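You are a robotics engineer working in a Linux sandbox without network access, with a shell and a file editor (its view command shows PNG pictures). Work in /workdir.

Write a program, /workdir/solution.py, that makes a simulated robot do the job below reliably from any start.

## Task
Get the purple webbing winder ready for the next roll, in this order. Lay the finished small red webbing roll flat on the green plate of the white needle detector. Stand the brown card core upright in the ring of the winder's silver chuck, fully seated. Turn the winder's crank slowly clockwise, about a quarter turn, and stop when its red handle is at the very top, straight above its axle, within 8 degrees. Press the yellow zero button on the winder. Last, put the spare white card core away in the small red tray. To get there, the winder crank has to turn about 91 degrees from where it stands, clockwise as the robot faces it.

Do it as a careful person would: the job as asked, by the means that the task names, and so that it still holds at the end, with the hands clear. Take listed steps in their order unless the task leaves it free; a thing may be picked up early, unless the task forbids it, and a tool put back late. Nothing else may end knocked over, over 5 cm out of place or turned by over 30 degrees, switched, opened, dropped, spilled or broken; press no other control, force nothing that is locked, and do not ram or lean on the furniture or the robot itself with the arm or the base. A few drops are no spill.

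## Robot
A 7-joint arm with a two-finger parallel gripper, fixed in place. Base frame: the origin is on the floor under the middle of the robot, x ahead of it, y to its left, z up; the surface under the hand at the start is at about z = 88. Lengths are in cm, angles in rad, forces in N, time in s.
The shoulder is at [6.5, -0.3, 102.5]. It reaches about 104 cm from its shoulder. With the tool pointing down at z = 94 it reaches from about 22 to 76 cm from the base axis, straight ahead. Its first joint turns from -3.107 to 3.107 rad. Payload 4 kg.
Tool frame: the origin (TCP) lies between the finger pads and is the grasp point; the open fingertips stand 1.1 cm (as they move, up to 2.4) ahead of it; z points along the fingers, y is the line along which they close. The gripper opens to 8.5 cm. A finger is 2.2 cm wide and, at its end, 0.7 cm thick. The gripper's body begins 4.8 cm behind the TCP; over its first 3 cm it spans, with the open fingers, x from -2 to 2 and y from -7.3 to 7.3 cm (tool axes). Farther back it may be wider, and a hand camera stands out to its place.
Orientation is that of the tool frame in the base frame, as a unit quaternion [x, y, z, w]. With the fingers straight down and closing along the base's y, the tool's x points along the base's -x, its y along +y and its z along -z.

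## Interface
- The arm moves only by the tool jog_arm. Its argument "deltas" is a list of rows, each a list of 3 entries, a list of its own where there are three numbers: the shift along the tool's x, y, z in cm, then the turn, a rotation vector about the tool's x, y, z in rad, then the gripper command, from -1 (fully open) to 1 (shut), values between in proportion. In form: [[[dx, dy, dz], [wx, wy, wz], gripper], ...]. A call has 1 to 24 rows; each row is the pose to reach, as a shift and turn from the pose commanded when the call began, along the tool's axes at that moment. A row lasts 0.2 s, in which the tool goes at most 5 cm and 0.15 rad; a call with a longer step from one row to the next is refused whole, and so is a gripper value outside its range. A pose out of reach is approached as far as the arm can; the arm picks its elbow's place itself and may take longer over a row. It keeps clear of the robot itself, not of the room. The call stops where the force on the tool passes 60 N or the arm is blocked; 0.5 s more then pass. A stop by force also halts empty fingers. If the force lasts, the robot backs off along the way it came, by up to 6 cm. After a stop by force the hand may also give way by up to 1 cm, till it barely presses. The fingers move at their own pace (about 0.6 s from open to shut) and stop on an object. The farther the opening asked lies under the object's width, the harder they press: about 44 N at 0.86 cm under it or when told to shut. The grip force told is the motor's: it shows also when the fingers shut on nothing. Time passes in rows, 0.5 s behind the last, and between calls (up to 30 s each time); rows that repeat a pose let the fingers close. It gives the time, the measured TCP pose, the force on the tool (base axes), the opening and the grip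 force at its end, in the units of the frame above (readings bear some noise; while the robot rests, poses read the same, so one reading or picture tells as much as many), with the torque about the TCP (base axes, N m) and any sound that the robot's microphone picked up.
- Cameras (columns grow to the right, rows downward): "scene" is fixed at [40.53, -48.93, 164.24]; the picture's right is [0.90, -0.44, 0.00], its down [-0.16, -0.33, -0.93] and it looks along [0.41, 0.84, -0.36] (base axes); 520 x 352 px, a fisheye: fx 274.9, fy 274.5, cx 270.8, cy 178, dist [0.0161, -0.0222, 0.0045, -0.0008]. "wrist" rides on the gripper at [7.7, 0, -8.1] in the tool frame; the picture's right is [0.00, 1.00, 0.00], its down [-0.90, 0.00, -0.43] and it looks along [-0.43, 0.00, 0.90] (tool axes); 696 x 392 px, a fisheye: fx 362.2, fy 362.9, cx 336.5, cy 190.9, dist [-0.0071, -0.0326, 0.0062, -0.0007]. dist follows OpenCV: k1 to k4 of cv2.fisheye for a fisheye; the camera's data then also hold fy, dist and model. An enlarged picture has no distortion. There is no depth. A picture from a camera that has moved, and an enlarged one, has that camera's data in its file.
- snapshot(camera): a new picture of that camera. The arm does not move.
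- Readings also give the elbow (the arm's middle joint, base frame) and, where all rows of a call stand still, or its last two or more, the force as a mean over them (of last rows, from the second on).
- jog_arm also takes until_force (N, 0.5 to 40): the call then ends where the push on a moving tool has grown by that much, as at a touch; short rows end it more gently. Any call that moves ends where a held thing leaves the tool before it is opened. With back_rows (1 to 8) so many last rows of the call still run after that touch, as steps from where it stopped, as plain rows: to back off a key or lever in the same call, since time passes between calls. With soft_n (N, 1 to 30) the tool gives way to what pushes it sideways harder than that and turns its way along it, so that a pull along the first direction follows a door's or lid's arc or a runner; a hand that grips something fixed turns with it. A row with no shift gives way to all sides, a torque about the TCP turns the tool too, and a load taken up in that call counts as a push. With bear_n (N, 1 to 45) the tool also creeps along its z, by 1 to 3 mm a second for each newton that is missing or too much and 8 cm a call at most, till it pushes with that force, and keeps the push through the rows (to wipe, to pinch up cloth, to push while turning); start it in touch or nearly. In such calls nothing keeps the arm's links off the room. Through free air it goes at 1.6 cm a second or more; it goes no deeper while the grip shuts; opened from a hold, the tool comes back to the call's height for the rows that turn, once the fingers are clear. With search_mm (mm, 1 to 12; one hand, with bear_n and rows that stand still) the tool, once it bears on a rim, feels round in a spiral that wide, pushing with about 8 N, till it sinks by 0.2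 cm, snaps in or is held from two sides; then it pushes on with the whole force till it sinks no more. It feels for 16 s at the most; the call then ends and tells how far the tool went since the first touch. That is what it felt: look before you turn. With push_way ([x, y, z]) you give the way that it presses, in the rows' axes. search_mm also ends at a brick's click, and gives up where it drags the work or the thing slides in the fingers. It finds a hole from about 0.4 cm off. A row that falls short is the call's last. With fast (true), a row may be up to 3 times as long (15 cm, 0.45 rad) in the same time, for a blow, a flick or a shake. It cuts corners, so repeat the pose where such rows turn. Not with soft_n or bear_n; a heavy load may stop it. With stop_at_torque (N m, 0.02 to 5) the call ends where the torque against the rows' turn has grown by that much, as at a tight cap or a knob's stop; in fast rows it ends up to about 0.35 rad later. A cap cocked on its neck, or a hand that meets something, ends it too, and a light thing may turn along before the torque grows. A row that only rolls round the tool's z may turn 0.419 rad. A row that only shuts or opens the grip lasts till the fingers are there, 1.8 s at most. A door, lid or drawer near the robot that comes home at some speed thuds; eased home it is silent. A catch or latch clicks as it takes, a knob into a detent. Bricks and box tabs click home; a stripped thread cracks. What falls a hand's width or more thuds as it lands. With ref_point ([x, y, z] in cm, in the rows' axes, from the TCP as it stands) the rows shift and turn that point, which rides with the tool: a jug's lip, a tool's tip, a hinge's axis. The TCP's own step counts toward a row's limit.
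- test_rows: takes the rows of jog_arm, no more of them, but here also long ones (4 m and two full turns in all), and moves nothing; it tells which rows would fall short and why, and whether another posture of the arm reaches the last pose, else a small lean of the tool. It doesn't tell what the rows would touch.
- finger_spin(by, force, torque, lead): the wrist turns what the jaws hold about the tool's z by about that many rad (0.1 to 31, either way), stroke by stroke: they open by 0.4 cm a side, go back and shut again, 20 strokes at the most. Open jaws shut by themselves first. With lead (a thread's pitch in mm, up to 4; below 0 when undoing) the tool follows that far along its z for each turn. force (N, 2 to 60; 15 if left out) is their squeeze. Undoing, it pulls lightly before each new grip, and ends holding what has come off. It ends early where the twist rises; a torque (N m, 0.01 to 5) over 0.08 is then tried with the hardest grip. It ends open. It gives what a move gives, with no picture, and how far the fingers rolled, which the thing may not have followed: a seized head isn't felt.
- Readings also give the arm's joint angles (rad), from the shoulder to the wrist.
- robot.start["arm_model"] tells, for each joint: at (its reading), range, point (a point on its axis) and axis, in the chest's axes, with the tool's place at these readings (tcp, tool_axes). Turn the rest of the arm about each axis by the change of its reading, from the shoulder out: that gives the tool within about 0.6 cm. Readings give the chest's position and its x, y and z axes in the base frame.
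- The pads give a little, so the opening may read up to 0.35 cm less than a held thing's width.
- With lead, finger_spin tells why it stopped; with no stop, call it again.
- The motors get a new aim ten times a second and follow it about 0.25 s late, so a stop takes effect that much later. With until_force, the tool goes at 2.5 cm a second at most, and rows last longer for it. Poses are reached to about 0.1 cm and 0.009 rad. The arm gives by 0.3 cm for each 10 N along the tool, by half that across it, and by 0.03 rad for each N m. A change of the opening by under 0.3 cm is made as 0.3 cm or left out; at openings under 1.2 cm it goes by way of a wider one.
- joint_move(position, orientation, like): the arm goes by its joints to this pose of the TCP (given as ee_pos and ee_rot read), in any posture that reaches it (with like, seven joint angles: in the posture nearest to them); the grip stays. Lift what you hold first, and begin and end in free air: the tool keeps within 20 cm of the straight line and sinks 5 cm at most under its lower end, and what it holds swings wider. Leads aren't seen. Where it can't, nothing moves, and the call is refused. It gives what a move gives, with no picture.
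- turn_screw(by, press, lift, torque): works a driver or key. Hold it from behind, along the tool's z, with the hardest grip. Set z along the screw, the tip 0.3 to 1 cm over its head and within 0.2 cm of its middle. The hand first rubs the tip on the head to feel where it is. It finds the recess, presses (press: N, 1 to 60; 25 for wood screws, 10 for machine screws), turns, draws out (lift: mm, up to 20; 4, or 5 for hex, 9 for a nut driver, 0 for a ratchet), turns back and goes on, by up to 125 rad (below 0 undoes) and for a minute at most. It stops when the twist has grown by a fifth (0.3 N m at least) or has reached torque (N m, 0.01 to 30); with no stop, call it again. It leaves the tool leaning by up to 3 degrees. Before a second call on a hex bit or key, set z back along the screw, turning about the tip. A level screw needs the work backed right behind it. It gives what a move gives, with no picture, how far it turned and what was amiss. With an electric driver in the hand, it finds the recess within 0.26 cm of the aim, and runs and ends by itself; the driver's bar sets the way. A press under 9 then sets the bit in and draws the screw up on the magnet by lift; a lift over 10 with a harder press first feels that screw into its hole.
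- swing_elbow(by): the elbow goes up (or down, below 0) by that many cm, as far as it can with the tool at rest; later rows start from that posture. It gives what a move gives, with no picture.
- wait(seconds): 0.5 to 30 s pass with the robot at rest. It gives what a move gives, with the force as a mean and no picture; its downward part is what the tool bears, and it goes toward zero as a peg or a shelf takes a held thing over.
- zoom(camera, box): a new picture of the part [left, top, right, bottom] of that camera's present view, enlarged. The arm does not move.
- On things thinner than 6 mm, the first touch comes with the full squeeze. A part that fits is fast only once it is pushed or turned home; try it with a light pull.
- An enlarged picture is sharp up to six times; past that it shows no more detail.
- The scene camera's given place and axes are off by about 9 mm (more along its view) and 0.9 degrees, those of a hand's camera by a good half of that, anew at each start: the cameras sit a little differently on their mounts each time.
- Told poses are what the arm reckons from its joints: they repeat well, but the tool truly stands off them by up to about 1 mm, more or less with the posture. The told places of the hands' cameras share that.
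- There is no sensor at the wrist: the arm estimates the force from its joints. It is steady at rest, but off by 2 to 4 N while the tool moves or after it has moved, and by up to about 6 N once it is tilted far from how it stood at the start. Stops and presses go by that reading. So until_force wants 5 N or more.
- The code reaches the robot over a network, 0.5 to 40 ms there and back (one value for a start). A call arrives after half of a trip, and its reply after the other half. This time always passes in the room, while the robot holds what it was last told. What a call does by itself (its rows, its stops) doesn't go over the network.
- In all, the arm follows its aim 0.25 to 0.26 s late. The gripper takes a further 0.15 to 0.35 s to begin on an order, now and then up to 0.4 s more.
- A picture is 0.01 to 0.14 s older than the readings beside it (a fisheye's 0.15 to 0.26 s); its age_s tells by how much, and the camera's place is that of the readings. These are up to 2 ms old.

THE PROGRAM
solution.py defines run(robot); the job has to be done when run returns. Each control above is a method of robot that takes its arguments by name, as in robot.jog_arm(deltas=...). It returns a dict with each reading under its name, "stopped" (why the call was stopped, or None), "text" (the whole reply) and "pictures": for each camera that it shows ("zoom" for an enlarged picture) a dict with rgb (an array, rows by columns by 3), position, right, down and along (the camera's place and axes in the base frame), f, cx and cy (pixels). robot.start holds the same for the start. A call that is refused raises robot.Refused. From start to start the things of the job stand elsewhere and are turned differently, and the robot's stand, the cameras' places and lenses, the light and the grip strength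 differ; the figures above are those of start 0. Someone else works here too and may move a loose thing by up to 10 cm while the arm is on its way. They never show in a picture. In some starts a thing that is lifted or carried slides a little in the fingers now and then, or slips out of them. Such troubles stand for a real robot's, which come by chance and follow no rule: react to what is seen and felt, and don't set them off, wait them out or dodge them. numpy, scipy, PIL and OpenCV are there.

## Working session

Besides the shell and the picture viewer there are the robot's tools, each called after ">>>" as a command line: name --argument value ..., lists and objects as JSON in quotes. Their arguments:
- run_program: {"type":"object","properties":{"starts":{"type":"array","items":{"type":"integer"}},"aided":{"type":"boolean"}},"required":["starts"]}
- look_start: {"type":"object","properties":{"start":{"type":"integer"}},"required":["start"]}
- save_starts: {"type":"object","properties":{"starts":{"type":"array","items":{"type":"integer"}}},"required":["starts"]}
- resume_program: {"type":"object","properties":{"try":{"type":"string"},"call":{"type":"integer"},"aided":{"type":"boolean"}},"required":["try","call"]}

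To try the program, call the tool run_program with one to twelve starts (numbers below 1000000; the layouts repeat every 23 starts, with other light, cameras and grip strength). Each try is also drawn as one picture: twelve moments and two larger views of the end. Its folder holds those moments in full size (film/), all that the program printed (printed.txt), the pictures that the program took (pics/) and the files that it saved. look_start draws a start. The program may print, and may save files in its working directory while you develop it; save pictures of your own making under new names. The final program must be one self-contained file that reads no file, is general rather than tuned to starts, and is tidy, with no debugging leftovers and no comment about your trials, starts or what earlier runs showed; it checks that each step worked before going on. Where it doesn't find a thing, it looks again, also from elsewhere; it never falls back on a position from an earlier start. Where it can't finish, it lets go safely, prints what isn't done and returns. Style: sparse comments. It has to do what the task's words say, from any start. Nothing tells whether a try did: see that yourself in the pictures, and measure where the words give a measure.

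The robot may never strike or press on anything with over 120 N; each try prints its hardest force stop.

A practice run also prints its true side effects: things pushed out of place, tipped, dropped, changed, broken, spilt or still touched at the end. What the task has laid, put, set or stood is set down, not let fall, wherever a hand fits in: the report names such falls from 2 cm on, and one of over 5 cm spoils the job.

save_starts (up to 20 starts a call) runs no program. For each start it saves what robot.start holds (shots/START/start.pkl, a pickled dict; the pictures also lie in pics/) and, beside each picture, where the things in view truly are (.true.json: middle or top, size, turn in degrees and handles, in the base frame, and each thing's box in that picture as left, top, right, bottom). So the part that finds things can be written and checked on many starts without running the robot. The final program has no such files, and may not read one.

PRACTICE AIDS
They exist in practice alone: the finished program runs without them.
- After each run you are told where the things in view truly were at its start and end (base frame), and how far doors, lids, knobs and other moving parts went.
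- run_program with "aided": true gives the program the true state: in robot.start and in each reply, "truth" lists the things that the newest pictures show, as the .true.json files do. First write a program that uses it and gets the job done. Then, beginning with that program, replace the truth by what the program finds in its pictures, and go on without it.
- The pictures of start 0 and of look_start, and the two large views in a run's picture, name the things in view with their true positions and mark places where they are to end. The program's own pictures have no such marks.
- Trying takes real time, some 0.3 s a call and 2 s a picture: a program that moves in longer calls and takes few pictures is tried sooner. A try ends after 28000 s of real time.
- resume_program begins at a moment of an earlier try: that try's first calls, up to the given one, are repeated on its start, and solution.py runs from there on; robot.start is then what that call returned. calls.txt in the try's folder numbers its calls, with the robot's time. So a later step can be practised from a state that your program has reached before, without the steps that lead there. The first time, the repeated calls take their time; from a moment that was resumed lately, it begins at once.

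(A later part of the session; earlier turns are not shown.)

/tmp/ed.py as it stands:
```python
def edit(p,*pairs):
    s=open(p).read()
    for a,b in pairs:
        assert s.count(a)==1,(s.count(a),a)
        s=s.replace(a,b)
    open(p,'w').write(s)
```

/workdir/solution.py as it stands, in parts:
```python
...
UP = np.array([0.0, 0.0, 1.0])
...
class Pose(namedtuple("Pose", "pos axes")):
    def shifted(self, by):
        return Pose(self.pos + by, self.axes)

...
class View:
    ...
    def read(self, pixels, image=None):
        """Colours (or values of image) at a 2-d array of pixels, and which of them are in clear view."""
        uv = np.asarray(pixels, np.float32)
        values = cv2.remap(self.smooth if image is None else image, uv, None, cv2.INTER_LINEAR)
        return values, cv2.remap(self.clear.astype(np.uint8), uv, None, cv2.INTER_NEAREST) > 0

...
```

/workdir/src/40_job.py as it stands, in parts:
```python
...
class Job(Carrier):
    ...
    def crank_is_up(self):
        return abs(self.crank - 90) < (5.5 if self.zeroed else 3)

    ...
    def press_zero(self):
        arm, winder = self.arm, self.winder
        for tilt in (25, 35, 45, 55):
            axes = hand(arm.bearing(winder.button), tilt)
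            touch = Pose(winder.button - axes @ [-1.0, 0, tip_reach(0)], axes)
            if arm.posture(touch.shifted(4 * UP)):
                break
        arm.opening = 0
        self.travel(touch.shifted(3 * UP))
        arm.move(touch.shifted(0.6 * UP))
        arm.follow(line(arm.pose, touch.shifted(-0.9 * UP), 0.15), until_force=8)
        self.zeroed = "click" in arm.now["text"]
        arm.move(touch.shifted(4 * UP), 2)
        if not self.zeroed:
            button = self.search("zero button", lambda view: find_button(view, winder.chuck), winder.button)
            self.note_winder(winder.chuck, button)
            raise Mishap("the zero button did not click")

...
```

>>> run_program --starts '[2013,2014,2015,2016,2017,2018,2019,2020,2021,2022,2023,2024]'

```text
start 2013: the program ran to its end; ended at 285 s after 149 calls; force stops 0; side effects: none; picture: runs/031_start2013/film.png
truly, at the start (base frame, cm): small webbing roll middle [60.8, 27.0, 101.8], turned 179.0 degrees; needle detector plate top [76.8, -18.0, 94.3], turned -90.0 degrees; card core middle [37.9, 16.1, 90.7], turned -81.0 degrees; winder chuck top [60.8, 27.0, 99.4], turned -1.0 degrees; winder crank middle [49.1, 31.0, 97.4], turned to 88.9 degrees (shut 0.0, open 360.0); webbing winder zero button middle [75.8, 27.0, 104.5], slid to -0.0 (shut 0.0, open 0.4); card core middle [50.9, 41.4, 90.7], turned 80.0 degrees; red tray middle [37.9, 0.0, 90.7], turned 29.0 degrees
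truly, at the end (base frame, cm): small webbing roll middle [72.6, -17.9, 95.5], turned -160.0 degrees; needle detector plate top [76.8, -18.0, 94.3], turned -90.0 degrees; card core middle [60.8, 26.9, 102.1], turned 10.0 degrees; winder chuck top [60.8, 27.0, 99.4], turned 89.0 degrees; winder crank middle [49.1, 27.1, 101.5], turned to 178.7 degrees (shut 0.0, open 360.0); webbing winder zero button middle [75.8, 27.0, 104.5], slid to -0.0 (shut 0.0, open 0.4); card core middle [38.0, 0.0, 91.1], turned 15.0 degrees; red tray middle [37.9, 0.0, 90.7], turned 29.0 degrees; winder chuck middle [60.8, 27.0, 99.5], turned to 178.7 degrees (shut 0.0, open 360.0)
truly, parts that move: winder crank turns from 0 (shut) to 360 (open) degrees: 88.9 at the start, 87.8 to 178.9 on the way, 178.7 at the end; webbing winder zero button slides from 0 (shut) to 4 (open) mm: -0 at the start, -0 to 4 on the way, -0 at the end; winder chuck turns from 0 (shut) to 360 (open) degrees: 88.9 at the start, 87.8 to 178.9 on the way, 178.7 at the end; counting scale sample button slides from 0 (shut) to 4 (open) mm: -0 at the start, -0 to -0 on the way, -0 at the end; sample size dial turns from 0 (shut) to 140 (open) degrees: 0 at the start, 0 to 0 on the way, 0 at the end; detector gain dial turns from 0 (shut) to 140 (open) degrees: 0 at the start, 0 to 0 on the way, 0 at the end; needle detector power switch turns from 0 (shut) to 90 (open) degrees: 0 at the start, 0 to 0 on the way, 0 at the end; supply platter turns from 0 (shut) to 360 (open) degrees: -0 at the start, -70.3 to -0 on the way, -70.3 at the end
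Trying again: the red roll slipped out of the fingers.

start 2014: the program ran to its end; ended at 307 s after 163 calls; force stops 0; side effects: none; picture: runs/031_start2014/film.png
truly, at the start (base frame, cm): small webbing roll middle [50.8, 27.0, 101.8], turned 179.0 degrees; needle detector plate top [66.8, -18.0, 94.3], turned -90.0 degrees; card core middle [25.6, 40.1, 90.7], turned -148.0 degrees; winder chuck top [50.8, 27.0, 99.4], turned -1.0 degrees; winder crank middle [39.1, 31.0, 97.4], turned to 88.9 degrees (shut 0.0, open 360.0); webbing winder zero button middle [65.8, 27.0, 104.5], slid to -0.0 (shut 0.0, open 0.4); card core middle [35.9, 38.4, 90.7], turned 160.0 degrees; red tray middle [27.0, 6.6, 90.7], turned -106.0 degrees; winder chuck middle [50.8, 27.0, 99.5], turned to 88.9 degrees (shut 0.0, open 360.0)
truly, at the end (base frame, cm): small webbing roll middle [64.7, -17.8, 95.5], turned 134.0 degrees; needle detector plate top [66.8, -18.0, 94.3], turned -90.0 degrees; card core middle [51.0, 27.1, 102.1], turned -102.0 degrees; winder chuck top [50.8, 27.0, 99.4], turned 91.0 degrees; winder crank middle [39.1, 26.9, 101.5], turned to 181.0 degrees (shut 0.0, open 360.0); webbing winder zero button middle [65.8, 27.0, 104.5], slid to -0.0 (shut 0.0, open 0.4); card core middle [26.9, 6.8, 91.1], turned 146.0 degrees; red tray middle [27.0, 6.6, 90.7], turned -106.0 degrees; winder chuck middle [50.8, 27.0, 99.5], turned to 181.0 degrees (shut 0.0, open 360.0)
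truly, parts that move: winder crank turns from 0 (shut) to 360 (open) degrees: 88.9 at the start, 88.4 to 181 on the way, 181 at the end; webbing winder zero button slides from 0 (shut) to 4 (open) mm: -0 at the start, -0 to 3.6 on the way, -0 at the end; winder chuck turns from 0 (shut) to 360 (open) degrees: 88.9 at the start, 88.4 to 181 on the way, 181 at the end; counting scale sample button slides from 0 (shut) to 4 (open) mm: -0 at the start, -0 to -0 on the way, -0 at the end; detector gain dial turns from 0 (shut) to 140 (open) degrees: 0 at the start, 0 to 0 on the way, 0 at the end; needle detector power switch turns from 0 (shut) to 90 (open) degrees: 0 at the start, 0 to 0 on the way, 0 at the end; sample size dial turns from 0 (shut) to 140 (open) degrees: 0 at the start, 0 to 0 on the way, 0 at the end; supply platter turns from 0 (shut) to 360 (open) degrees: -0 at the start, -71.8 to -0 on the way, -71.8 at the end
Trying again: the white core slipped out of the fingers.

start 2015: the program ran to its end; ended at 243 s after 127 calls; force stops 0; side effects: none; picture: runs/031_start2015/film.png
truly, at the start (base frame, cm): small webbing roll middle [55.8, 27.0, 101.8], turned 179.0 degrees; needle detector plate top [71.8, -18.0, 94.3], turned -90.0 degrees; card core middle [28.3, 36.2, 90.7], turned 161.0 degrees; winder chuck top [55.8, 27.0, 99.4], turned -1.0 degrees; winder crank middle [44.1, 31.0, 97.4], turned to 88.9 degrees (shut 0.0, open 360.0); webbing winder zero button middle [70.8, 27.0, 104.5], slid to -0.0 (shut 0.0, open 0.4); card core middle [44.4, 49.3, 90.7], turned -173.0 degrees; red tray middle [38.9, -2.4, 90.7], turned 98.0 degrees
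truly, at the end (base frame, cm): small webbing roll middle [69.6, -17.7, 95.5], turned 137.0 degrees; needle detector plate top [71.8, -18.0, 94.3], turned -90.0 degrees; card core middle [55.9, 27.2, 102.1], turned -153.0 degrees; winder chuck top [55.8, 27.0, 99.4], turned 90.0 degrees; winder crank middle [44.1, 27.0, 101.5], turned to 180.1 degrees (shut 0.0, open 360.0); webbing winder zero button middle [70.8, 27.0, 104.5], slid to -0.0 (shut 0.0, open 0.4); card core middle [38.8, -2.5, 91.1], turned 121.0 degrees; red tray middle [38.9, -2.4, 90.7], turned 98.0 degrees; winder chuck middle [55.8, 27.0, 99.5], turned to 180.1 degrees (shut 0.0, open 360.0)
truly, parts that move: winder crank turns from 0 (shut) to 360 (open) degrees: 88.9 at the start, 88.1 to 180.1 on the way, 180.1 at the end; webbing winder zero button slides from 0 (shut) to 4 (open) mm: -0 at the start, -0 to 3.4 on the way, -0 at the end; winder chuck turns from 0 (shut) to 360 (open) degrees: 88.9 at the start, 88.1 to 180.1 on the way, 180.1 at the end; counting scale sample button slides from 0 (shut) to 4 (open) mm: -0 at the start, -0 to -0 on the way, -0 at the end; detector gain dial turns from 0 (shut) to 140 (open) degrees: 0 at the start, 0 to 0 on the way, 0 at the end; needle detector power switch turns from 0 (shut) to 90 (open) degrees: 0 at the start, 0 to 0 on the way, 0 at the end; sample size dial turns from 0 (shut) to 140 (open) degrees: 0 at the start, 0 to 0 on the way, 0 at the end; supply platter turns from 0 (shut) to 360 (open) degrees: -0 at the start, -71.1 to -0 on the way, -71.1 at the end

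start 2016: the program ran to its end; ended at 253 s after 133 calls; force stops 0; side effects: none; picture: runs/031_start2016/film.png
truly, at the start (base frame, cm): small webbing roll middle [60.8, 22.0, 101.8], turned 179.0 degrees; needle detector plate top [76.8, -23.0, 94.3], turned -90.0 degrees; card core middle [40.0, 27.5, 90.7], turned 76.0 degrees; winder chuck top [60.8, 22.0, 99.4], turned -1.0 degrees; winder crank middle [49.1, 26.0, 97.4], turned to 88.9 degrees (shut 0.0, open 360.0); webbing winder zero button middle [75.8, 22.0, 104.5], slid to -0.0 (shut 0.0, open 0.4); card core middle [65.6, 36.8, 90.7], turned 170.0 degrees; red tray middle [38.8, -6.3, 90.7], turned 38.0 degrees; winder chuck middle [60.8, 22.0, 99.5], turned to 88.9 degrees (shut 0.0, open 360.0)
truly, at the end (base frame, cm): small webbing roll middle [70.7, -22.8, 95.5], turned 180.0 degrees; needle detector plate top [76.8, -23.0, 94.3], turned -90.0 degrees; card core middle [60.8, 22.0, 102.1], turned 154.0 degrees; winder chuck top [60.8, 22.0, 99.4], turned 91.0 degrees; winder crank middle [49.1, 21.9, 101.5], turned to 180.7 degrees (shut 0.0, open 360.0); webbing winder zero button middle [75.8, 22.0, 104.5], slid to -0.0 (shut 0.0, open 0.4); card core middle [39.0, -6.1, 91.1], turned 110.0 degrees; red tray middle [38.8, -6.3, 90.7], turned 38.0 degrees; winder chuck middle [60.8, 22.0, 99.5], turned to 180.7 degrees (shut 0.0, open 360.0)
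truly, parts that move: winder crank turns from 0 (shut) to 360 (open) degrees: 88.9 at the start, 88.3 to 180.7 on the way, 180.7 at the end; webbing winder zero button slides from 0 (shut) to 4 (open) mm: -0 at the start, -0 to 4 on the way, -0 at the end; winder chuck turns from 0 (shut) to 360 (open) degrees: 88.9 at the start, 88.3 to 180.7 on the way, 180.7 at the end; counting scale sample button slides from 0 (shut) to 4 (open) mm: -0 at the start, -0 to -0 on the way, -0 at the end; sample size dial turns from 0 (shut) to 140 (open) degrees: 0 at the start, 0 to 0 on the way, 0 at the end; detector gain dial turns from 0 (shut) to 140 (open) degrees: 0 at the start, 0 to 0 on the way, 0 at the end; needle detector power switch turns from 0 (shut) to 90 (open) degrees: 0 at the start, 0 to 0 on the way, 0 at the end; supply platter turns from 0 (shut) to 360 (open) degrees: -0 at the start, -71.4 to -0 on the way, -71.4 at the end

start 2017: the program ran to its end; ended at 278 s after 149 calls; force stops 0; side effects: none; picture: runs/031_start2017/film.png
truly, at the start (base frame, cm): small webbing roll middle [60.8, 27.0, 101.8], turned 179.0 degrees; needle detector plate top [76.8, -18.0, 94.3], turned -90.0 degrees; card core middle [41.1, 28.5, 90.7], turned 143.0 degrees; winder chuck top [60.8, 27.0, 99.4], turned -1.0 degrees; winder crank middle [49.1, 31.0, 97.4], turned to 88.9 degrees (shut 0.0, open 360.0); webbing winder zero button middle [75.8, 27.0, 104.5], slid to -0.0 (shut 0.0, open 0.4); card core middle [53.4, 48.7, 90.7], turned 91.0 degrees; red tray middle [54.3, 5.6, 90.7], turned -6.0 degrees; winder chuck middle [60.8, 27.0, 99.5], turned to 88.9 degrees (shut 0.0, open 360.0)
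truly, at the end (base frame, cm): small webbing roll middle [72.6, -18.1, 95.5], turned -165.0 degrees; needle detector plate top [76.8, -18.0, 94.3], turned -90.0 degrees; card core middle [60.8, 27.0, 102.1], turned -122.0 degrees; winder chuck top [60.8, 27.0, 99.4], turned 92.0 degrees; winder crank middle [49.1, 26.8, 101.5], turned to 182.2 degrees (shut 0.0, open 360.0); webbing winder zero button middle [75.8, 27.0, 104.5], slid to -0.0 (shut 0.0, open 0.4); card core middle [54.1, 5.6, 91.1], turned 76.0 degrees; red tray middle [54.3, 5.6, 90.7], turned -6.0 degrees; winder chuck middle [60.8, 27.0, 99.5], turned to 182.2 degrees (shut 0.0, open 360.0)
truly, parts that move: winder crank turns from 0 (shut) to 360 (open) degrees: 88.9 at the start, 88.3 to 182.3 on the way, 182.2 at the end; webbing winder zero button slides from 0 (shut) to 4 (open) mm: -0 at the start, -0 to 4 on the way, -0 at the end; winder chuck turns from 0 (shut) to 360 (open) degrees: 88.9 at the start, 88.3 to 182.3 on the way, 182.2 at the end; counting scale sample button slides from 0 (shut) to 4 (open) mm: -0 at the start, -0 to -0 on the way, -0 at the end; sample size dial turns from 0 (shut) to 140 (open) degrees: 0 at the start, 0 to 0 on the way, 0 at the end; detector gain dial turns from 0 (shut) to 140 (open) degrees: 0 at the start, 0 to 0 on the way, 0 at the end; needle detector power switch turns from 0 (shut) to 90 (open) degrees: 0 at the start, 0 to 0 on the way, 0 at the end; supply platter turns from 0 (shut) to 360 (open) degrees: -0 at the start, -72.9 to -0 on the way, -72.9 at the end
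Trying again: the fingers missed the brown core.

start 2018: the program ran to its end; ended at 317 s after 171 calls; force stops 0; side effects: none; picture: runs/031_start2018/film.png
truly, at the start (base frame, cm): small webbing roll middle [50.8, 27.0, 101.8], turned 179.0 degrees; needle detector plate top [66.8, -18.0, 94.3], turned -90.0 degrees; card core middle [32.9, 40.5, 90.7], turned 65.0 degrees; winder chuck top [50.8, 27.0, 99.4], turned -1.0 degrees; winder crank middle [39.1, 31.0, 97.4], turned to 88.9 degrees (shut 0.0, open 360.0); webbing winder zero button middle [65.8, 27.0, 104.5], slid to -0.0 (shut 0.0, open 0.4); card core middle [24.3, 41.4, 90.7], turned 86.0 degrees; red tray middle [42.2, -12.6, 90.7], turned -167.0 degrees; winder chuck middle [50.8, 27.0, 99.5], turned to 88.9 degrees (shut 0.0, open 360.0)
truly, at the end (base frame, cm): small webbing roll middle [64.7, -18.1, 95.5], turned 140.0 degrees; needle detector plate top [66.8, -18.0, 94.3], turned -90.0 degrees; card core middle [50.7, 27.0, 102.1], turned 122.0 degrees; winder chuck top [50.8, 27.0, 99.4], turned 89.0 degrees; winder crank middle [39.1, 27.1, 101.5], turned to 178.7 degrees (shut 0.0, open 360.0); webbing winder zero button middle [65.8, 27.0, 104.5], slid to -0.0 (shut 0.0, open 0.4); card core middle [42.1, -12.7, 91.1], turned -29.0 degrees; red tray middle [42.2, -12.6, 90.7], turned -167.0 degrees; winder chuck middle [50.8, 27.0, 99.5], turned to 178.7 degrees (shut 0.0, open 360.0)
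truly, parts that move: winder crank turns from 0 (shut) to 360 (open) degrees: 88.9 at the start, 87.7 to 178.7 on the way, 178.7 at the end; webbing winder zero button slides from 0 (shut) to 4 (open) mm: -0 at the start, -0 to 3.4 on the way, -0 at the end; winder chuck turns from 0 (shut) to 360 (open) degrees: 88.9 at the start, 87.7 to 178.7 on the way, 178.7 at the end; counting scale sample button slides from 0 (shut) to 4 (open) mm: -0 at the start, -0 to -0 on the way, -0 at the end; winder chuck turns from 0 (shut) to 360 (open) degrees: 88.9 at the start, 88.8 to 178.7 on the way, 178.7 at the end; detector gain dial turns from 0 (shut) to 140 (open) degrees: 0 at the start, 0 to 0 on the way, 0 at the end; needle detector power switch turns from 0 (shut) to 90 (open) degrees: 0 at the start, 0 to 0 on the way, 0 at the end; sample size dial turns from 0 (shut) to 140 (open) degrees: 0 at the start, 0 to 0 on the way, 0 at the end
Trying again: the red roll slipped out of the fingers.
Trying again: the fingers missed the red roll.

start 2019: the program ran to its end; ended at 268 s after 138 calls; force stops 0; side effects: none; picture: runs/031_start2019/film.png
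truly, at the start (base frame, cm): small webbing roll middle [60.8, 27.0, 101.8], turned 179.0 degrees; needle detector plate top [76.8, -18.0, 94.3], turned -90.0 degrees; card core middle [55.0, 56.7, 90.7], turned -28.0 degrees; winder chuck top [60.8, 27.0, 99.4], turned -1.0 degrees; winder crank middle [49.1, 31.0, 97.4], turned to 88.9 degrees (shut 0.0, open 360.0); webbing winder zero button middle [75.8, 27.0, 104.5], slid to -0.0 (shut 0.0, open 0.4); card core middle [49.5, 47.6, 90.7], turned 40.0 degrees; red tray middle [41.8, 22.0, 90.7], turned 109.0 degrees
truly, at the end (base frame, cm): small webbing roll middle [72.6, -17.9, 95.5], turned -166.0 degrees; needle detector plate top [76.8, -18.0, 94.3], turned -90.0 degrees; card core middle [60.9, 26.8, 102.1], turned 56.0 degrees; winder chuck top [60.8, 27.0, 99.4], turned 92.0 degrees; winder crank middle [49.1, 26.8, 101.5], turned to 181.9 degrees (shut 0.0, open 360.0); webbing winder zero button middle [75.8, 27.0, 104.5], slid to -0.0 (shut 0.0, open 0.4); card core middle [41.7, 21.8, 91.1], turned 9.0 degrees; red tray middle [41.8, 22.0, 90.7], turned 109.0 degrees; winder chuck middle [60.8, 27.0, 99.5], turned to 181.9 degrees (shut 0.0, open 360.0)
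truly, parts that move: winder crank turns from 0 (shut) to 360 (open) degrees: 88.9 at the start, 88.7 to 184 on the way, 181.9 at the end; webbing winder zero button slides from 0 (shut) to 4 (open) mm: -0 at the start, -0 to 4 on the way, -0 at the end; winder chuck turns from 0 (shut) to 360 (open) degrees: 88.9 at the start, 88.7 to 184 on the way, 181.9 at the end; counting scale sample button slides from 0 (shut) to 4 (open) mm: -0 at the start, -0 to -0 on the way, -0 at the end; detector gain dial turns from 0 (shut) to 140 (open) degrees: 0 at the start, 0 to 0 on the way, 0 at the end; needle detector power switch turns from 0 (shut) to 90 (open) degrees: 0 at the start, 0 to 0 on the way, 0 at the end; sample size dial turns from 0 (shut) to 140 (open) degrees: 0 at the start, 0 to 0 on the way, 0 at the end; supply platter turns from 0 (shut) to 360 (open) degrees: -0 at the start, -72.9 to -0 on the way, -72.9 at the end

start 2020: the program ran to its end; ended at 258 s after 127 calls; force stops 0; side effects: none; picture: runs/031_start2020/film.png
truly, at the start (base frame, cm): small webbing roll middle [60.8, 32.0, 101.8], turned 179.0 degrees; needle detector plate top [76.8, -13.0, 94.3], turned -90.0 degrees; card core middle [32.4, 54.0, 90.7], turned -168.0 degrees; winder chuck top [60.8, 32.0, 99.4], turned -1.0 degrees; winder crank middle [49.1, 36.0, 97.4], turned to 88.9 degrees (shut 0.0, open 360.0); card core middle [42.9, 48.9, 90.7], turned -19.0 degrees; red tray middle [44.2, 13.0, 90.7], turned -172.0 degrees
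truly, at the end (base frame, cm): small webbing roll middle [74.6, -12.9, 95.5], turned 90.0 degrees; needle detector plate top [76.8, -13.0, 94.3], turned -90.0 degrees; card core middle [60.9, 31.9, 102.1], turned -136.0 degrees; winder chuck top [60.8, 32.0, 99.4], turned 90.0 degrees; winder crank middle [49.1, 32.0, 101.5], turned to 179.9 degrees (shut 0.0, open 360.0); webbing winder zero button middle [75.8, 32.0, 104.5], slid to -0.0 (shut 0.0, open 0.4); card core middle [44.3, 12.8, 91.1], turned 2.0 degrees; red tray middle [44.2, 13.0, 90.7], turned -172.0 degrees; winder chuck middle [60.8, 32.0, 99.5], turned to 179.9 degrees (shut 0.0, open 360.0)
truly, parts that move: winder crank turns from 0 (shut) to 360 (open) degrees: 88.9 at the start, 88.5 to 179.9 on the way, 179.9 at the end; webbing winder zero button slides from 0 (shut) to 4 (open) mm: -0 at the start, -0 to 4 on the way, -0 at the end; winder chuck turns from 0 (shut) to 360 (open) degrees: 88.9 at the start, 88.5 to 179.9 on the way, 179.9 at the end; counting scale sample button slides from 0 (shut) to 4 (open) mm: -0 at the start, -0 to -0 on the way, -0 at the end; winder chuck turns from 0 (shut) to 360 (open) degrees: 88.9 at the start, 88.8 to 179.9 on the way, 179.9 at the end; detector gain dial turns from 0 (shut) to 140 (open) degrees: 0 at the start, 0 to 0 on the way, 0 at the end; needle detector power switch turns from 0 (shut) to 90 (open) degrees: 0 at the start, 0 to 0 on the way, 0 at the end; supply platter turns from 0 (shut) to 360 (open) degrees: -0 at the start, -70.9 to -0 on the way, -70.9 at the end

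start 2021: the program ran to its end; ended at 248 s after 130 calls; force stops 0; side effects: none; picture: runs/031_start2021/film.png
truly, at the start (base frame, cm): small webbing roll middle [55.8, 27.0, 101.8], turned 179.0 degrees; needle detector plate top [71.8, -18.0, 94.3], turned -90.0 degrees; card core middle [43.0, 26.8, 90.7], turned 132.0 degrees; winder chuck top [55.8, 27.0, 99.4], turned -1.0 degrees; winder crank middle [44.1, 31.0, 97.4], turned to 88.9 degrees (shut 0.0, open 360.0); card core middle [30.3, 44.5, 90.7], turned -67.0 degrees; red tray middle [39.0, -13.4, 90.7], turned 168.0 degrees; winder chuck middle [55.8, 27.0, 99.5], turned to 88.9 degrees (shut 0.0, open 360.0)
truly, at the end (base frame, cm): small webbing roll middle [69.6, -17.9, 95.5], turned 134.0 degrees; needle detector plate top [71.8, -18.0, 94.3], turned -90.0 degrees; card core middle [55.6, 26.9, 102.1], turned -133.0 degrees; winder chuck top [55.8, 27.0, 99.4], turned 89.0 degrees; winder crank middle [44.1, 27.0, 101.5], turned to 179.3 degrees (shut 0.0, open 360.0); webbing winder zero button middle [70.8, 27.0, 104.5], slid to -0.0 (shut 0.0, open 0.4); card core middle [39.0, -13.4, 91.1], turned 159.0 degrees; red tray middle [39.0, -13.4, 90.7], turned 168.0 degrees; winder chuck middle [55.8, 27.0, 99.5], turned to 179.3 degrees (shut 0.0, open 360.0)
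truly, parts that move: winder crank turns from 0 (shut) to 360 (open) degrees: 88.9 at the start, 87.3 to 179.4 on the way, 179.3 at the end; winder chuck turns from 0 (shut) to 360 (open) degrees: 88.9 at the start, 87.3 to 179.4 on the way, 179.3 at the end; webbing winder zero button slides from 0 (shut) to 4 (open) mm: -0 at the start, -0 to 4 on the way, -0 at the end; counting scale sample button slides from 0 (shut) to 4 (open) mm: -0 at the start, -0 to -0 on the way, -0 at the end; winder chuck turns from 0 (shut) to 360 (open) degrees: 88.9 at the start, 88.8 to 179.3 on the way, 179.3 at the end; detector gain dial turns from 0 (shut) to 140 (open) degrees: 0 at the start, 0 to 0 on the way, 0 at the end; needle detector power switch turns from 0 (shut) to 90 (open) degrees: 0 at the start, 0 to 0 on the way, 0 at the end; sample size dial turns from 0 (shut) to 140 (open) degrees: 0 at the start, 0 to 0 on the way, 0 at the end

start 2022: the program ran to its end; ended at 286 s after 152 calls; force stops 0; side effects: none; picture: runs/031_start2022/film.png
truly, at the start (base frame, cm): small webbing roll middle [50.8, 27.0, 101.8], turned 179.0 degrees; needle detector plate top [66.8, -18.0, 94.3], turned -90.0 degrees; card core middle [23.4, 47.7, 90.7], turned 90.0 degrees; winder chuck top [50.8, 27.0, 99.4], turned -1.0 degrees; winder crank middle [39.1, 31.0, 97.4], turned to 88.9 degrees (shut 0.0, open 360.0); webbing winder zero button middle [65.8, 27.0, 104.5], slid to -0.0 (shut 0.0, open 0.4); card core middle [36.4, 22.7, 90.7], turned 140.0 degrees; red tray middle [29.4, 0.4, 90.7], turned -159.0 degrees
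truly, at the end (base frame, cm): small webbing roll middle [64.8, -17.9, 95.5], turned 134.0 degrees; needle detector plate top [66.8, -18.0, 94.3], turned -90.0 degrees; card core middle [50.8, 27.0, 102.1], turned 171.0 degrees; winder chuck top [50.8, 27.0, 99.4], turned 92.0 degrees; winder crank middle [39.1, 26.8, 101.5], turned to 182.4 degrees (shut 0.0, open 360.0); webbing winder zero button middle [65.8, 27.0, 104.5], slid to -0.0 (shut 0.0, open 0.4); card core middle [29.1, 0.3, 91.1], turned 44.0 degrees; red tray middle [29.4, 0.4, 90.7], turned -159.0 degrees; winder chuck middle [50.8, 27.0, 99.5], turned to 182.4 degrees (shut 0.0, open 360.0)
truly, parts that move: winder crank turns from 0 (shut) to 360 (open) degrees: 88.9 at the start, 88.8 to 182.4 on the way, 182.4 at the end; webbing winder zero button slides from 0 (shut) to 4 (open) mm: -0 at the start, -0 to 4 on the way, -0 at the end; winder chuck turns from 0 (shut) to 360 (open) degrees: 88.9 at the start, 88.8 to 182.4 on the way, 182.4 at the end; counting scale sample button slides from 0 (shut) to 4 (open) mm: -0 at the start, -0 to -0 on the way, -0 at the end; detector gain dial turns from 0 (shut) to 140 (open) degrees: 0 at the start, 0 to 0 on the way, 0 at the end; needle detector power switch turns from 0 (shut) to 90 (open) degrees: 0 at the start, 0 to 0 on the way, 0 at the end; sample size dial turns from 0 (shut) to 140 (open) degrees: 0 at the start, 0 to 0 on the way, 0 at the end; supply platter turns from 0 (shut) to 360 (open) degrees: -0 at the start, -72.6 to -0 on the way, -72.6 at the end
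Trying again: the brown core slipped out of the fingers.

start 2023: the program ran to its end; ended at 243 s after 126 calls; force stops 0; side effects: none; picture: runs/031_start2023/film.png
truly, at the start (base frame, cm): small webbing roll middle [50.8, 22.0, 101.8], turned 179.0 degrees; needle detector plate top [66.8, -23.0, 94.3], turned -90.0 degrees; card core middle [29.2, 40.8, 90.7], turned 87.0 degrees; winder chuck top [50.8, 22.0, 99.4], turned -1.0 degrees; winder crank middle [39.1, 26.0, 97.4], turned to 88.9 degrees (shut 0.0, open 360.0); webbing winder zero button middle [65.8, 22.0, 104.5], slid to -0.0 (shut 0.0, open 0.4); card core middle [25.3, 28.5, 90.7], turned -179.0 degrees; red tray middle [44.2, -17.9, 90.7], turned 97.0 degrees; winder chuck middle [50.8, 22.0, 99.5], turned to 88.9 degrees (shut 0.0, open 360.0)
truly, at the end (base frame, cm): small webbing roll middle [64.7, -22.9, 95.5], turned 134.0 degrees; needle detector plate top [66.8, -23.0, 94.3], turned -90.0 degrees; card core middle [51.0, 21.9, 102.1], turned 134.0 degrees; winder chuck top [50.8, 22.0, 99.4], turned 91.0 degrees; winder crank middle [39.1, 21.9, 101.5], turned to 180.6 degrees (shut 0.0, open 360.0); webbing winder zero button middle [65.8, 22.0, 104.5], slid to -0.0 (shut 0.0, open 0.4); card core middle [44.1, -18.3, 91.1], turned 136.0 degrees; red tray middle [44.2, -17.9, 90.7], turned 97.0 degrees; winder chuck middle [50.8, 22.0, 99.5], turned to 180.6 degrees (shut 0.0, open 360.0)
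truly, parts that move: winder crank turns from 0 (shut) to 360 (open) degrees: 88.9 at the start, 88 to 180.6 on the way, 180.6 at the end; webbing winder zero button slides from 0 (shut) to 4 (open) mm: -0 at the start, -0 to 3.5 on the way, -0 at the end; winder chuck turns from 0 (shut) to 360 (open) degrees: 88.9 at the start, 88 to 180.6 on the way, 180.6 at the end; counting scale sample button slides from 0 (shut) to 4 (open) mm: -0 at the start, -0 to -0 on the way, -0 at the end; sample size dial turns from 0 (shut) to 140 (open) degrees: 0 at the start, 0 to 0 on the way, 0 at the end; detector gain dial turns from 0 (shut) to 140 (open) degrees: 0 at the start, 0 to 0 on the way, 0 at the end; needle detector power switch turns from 0 (shut) to 90 (open) degrees: 0 at the start, 0 to 0 on the way, 0 at the end; supply platter turns from 0 (shut) to 360 (open) degrees: -0 at the start, -71.8 to -0 on the way, -71.8 at the end

start 2024: the program ran to its end; ended at 251 s after 134 calls; force stops 0; side effects: none; picture: runs/031_start2024/film.png
truly, at the start (base frame, cm): small webbing roll middle [55.8, 27.0, 101.8], turned 179.0 degrees; needle detector plate top [71.8, -18.0, 94.3], turned -90.0 degrees; card core middle [39.4, 30.4, 90.7], turned 159.0 degrees; winder chuck top [55.8, 27.0, 99.4], turned -1.0 degrees; winder crank middle [44.1, 31.0, 97.4], turned to 88.9 degrees (shut 0.0, open 360.0); card core middle [38.0, 44.0, 90.7], turned -85.0 degrees; red tray middle [37.9, -23.1, 90.7], turned -11.0 degrees
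truly, at the end (base frame, cm): small webbing roll middle [69.7, -17.7, 95.5], turned 135.0 degrees; needle detector plate top [71.8, -18.0, 94.3], turned -90.0 degrees; card core middle [55.6, 27.2, 102.1], turned -159.0 degrees; winder chuck top [55.8, 27.0, 99.4], turned 89.0 degrees; winder crank middle [44.1, 27.1, 101.5], turned to 179.1 degrees (shut 0.0, open 360.0); webbing winder zero button middle [70.8, 27.0, 104.5], slid to -0.0 (shut 0.0, open 0.4); card core middle [38.1, -23.1, 91.1], turned 142.0 degrees; red tray middle [37.9, -23.1, 90.7], turned -12.0 degrees; winder chuck middle [55.8, 27.0, 99.5], turned to 179.1 degrees (shut 0.0, open 360.0)
truly, parts that move: winder crank turns from 0 (shut) to 360 (open) degrees: 88.9 at the start, 88.8 to 179.1 on the way, 179.1 at the end; winder chuck turns from 0 (shut) to 360 (open) degrees: 88.9 at the start, 88.8 to 179.1 on the way, 179.1 at the end; webbing winder zero button slides from 0 (shut) to 4 (open) mm: -0 at the start, -0 to 4 on the way, -0 at the end; counting scale sample button slides from 0 (shut) to 4 (open) mm: -0 at the start, -0 to -0 on the way, -0 at the end; winder chuck turns from 0 (shut) to 360 (open) degrees: 88.9 at the start, 88.8 to 179.1 on the way, 179.1 at the end; detector gain dial turns from 0 (shut) to 140 (open) degrees: 0 at the start, 0 to 0 on the way, 0 at the end; needle detector power switch turns from 0 (shut) to 90 (open) degrees: 0 at the start, 0 to 0 on the way, 0 at the end; sample size dial turns from 0 (shut) to 140 (open) degrees: 0 at the start, 0 to 0 on the way, 0 at the end
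```

```bash
cd /workdir; cat > /tmp/e.py <<'E'
exec(open('/tmp/ed.py').read())
edit('src/40_job.py',
('touch.shifted(-0.9 * UP), 0.15), until_force=8)','touch.shifted(-0.9 * UP), 0.15), until_force=11)'),
('(5.5 if self.zeroed else 3)','(5.5 if self.zeroed else 4.3)'))
E
python /tmp/e.py; cat src/*.py > solution.py; python -c "import solution"; md5sum solution.py; cp -r src /tmp/src_b7
```

```text
ac4d693a8138a1ccd10804a6264dce6f  solution.py
```

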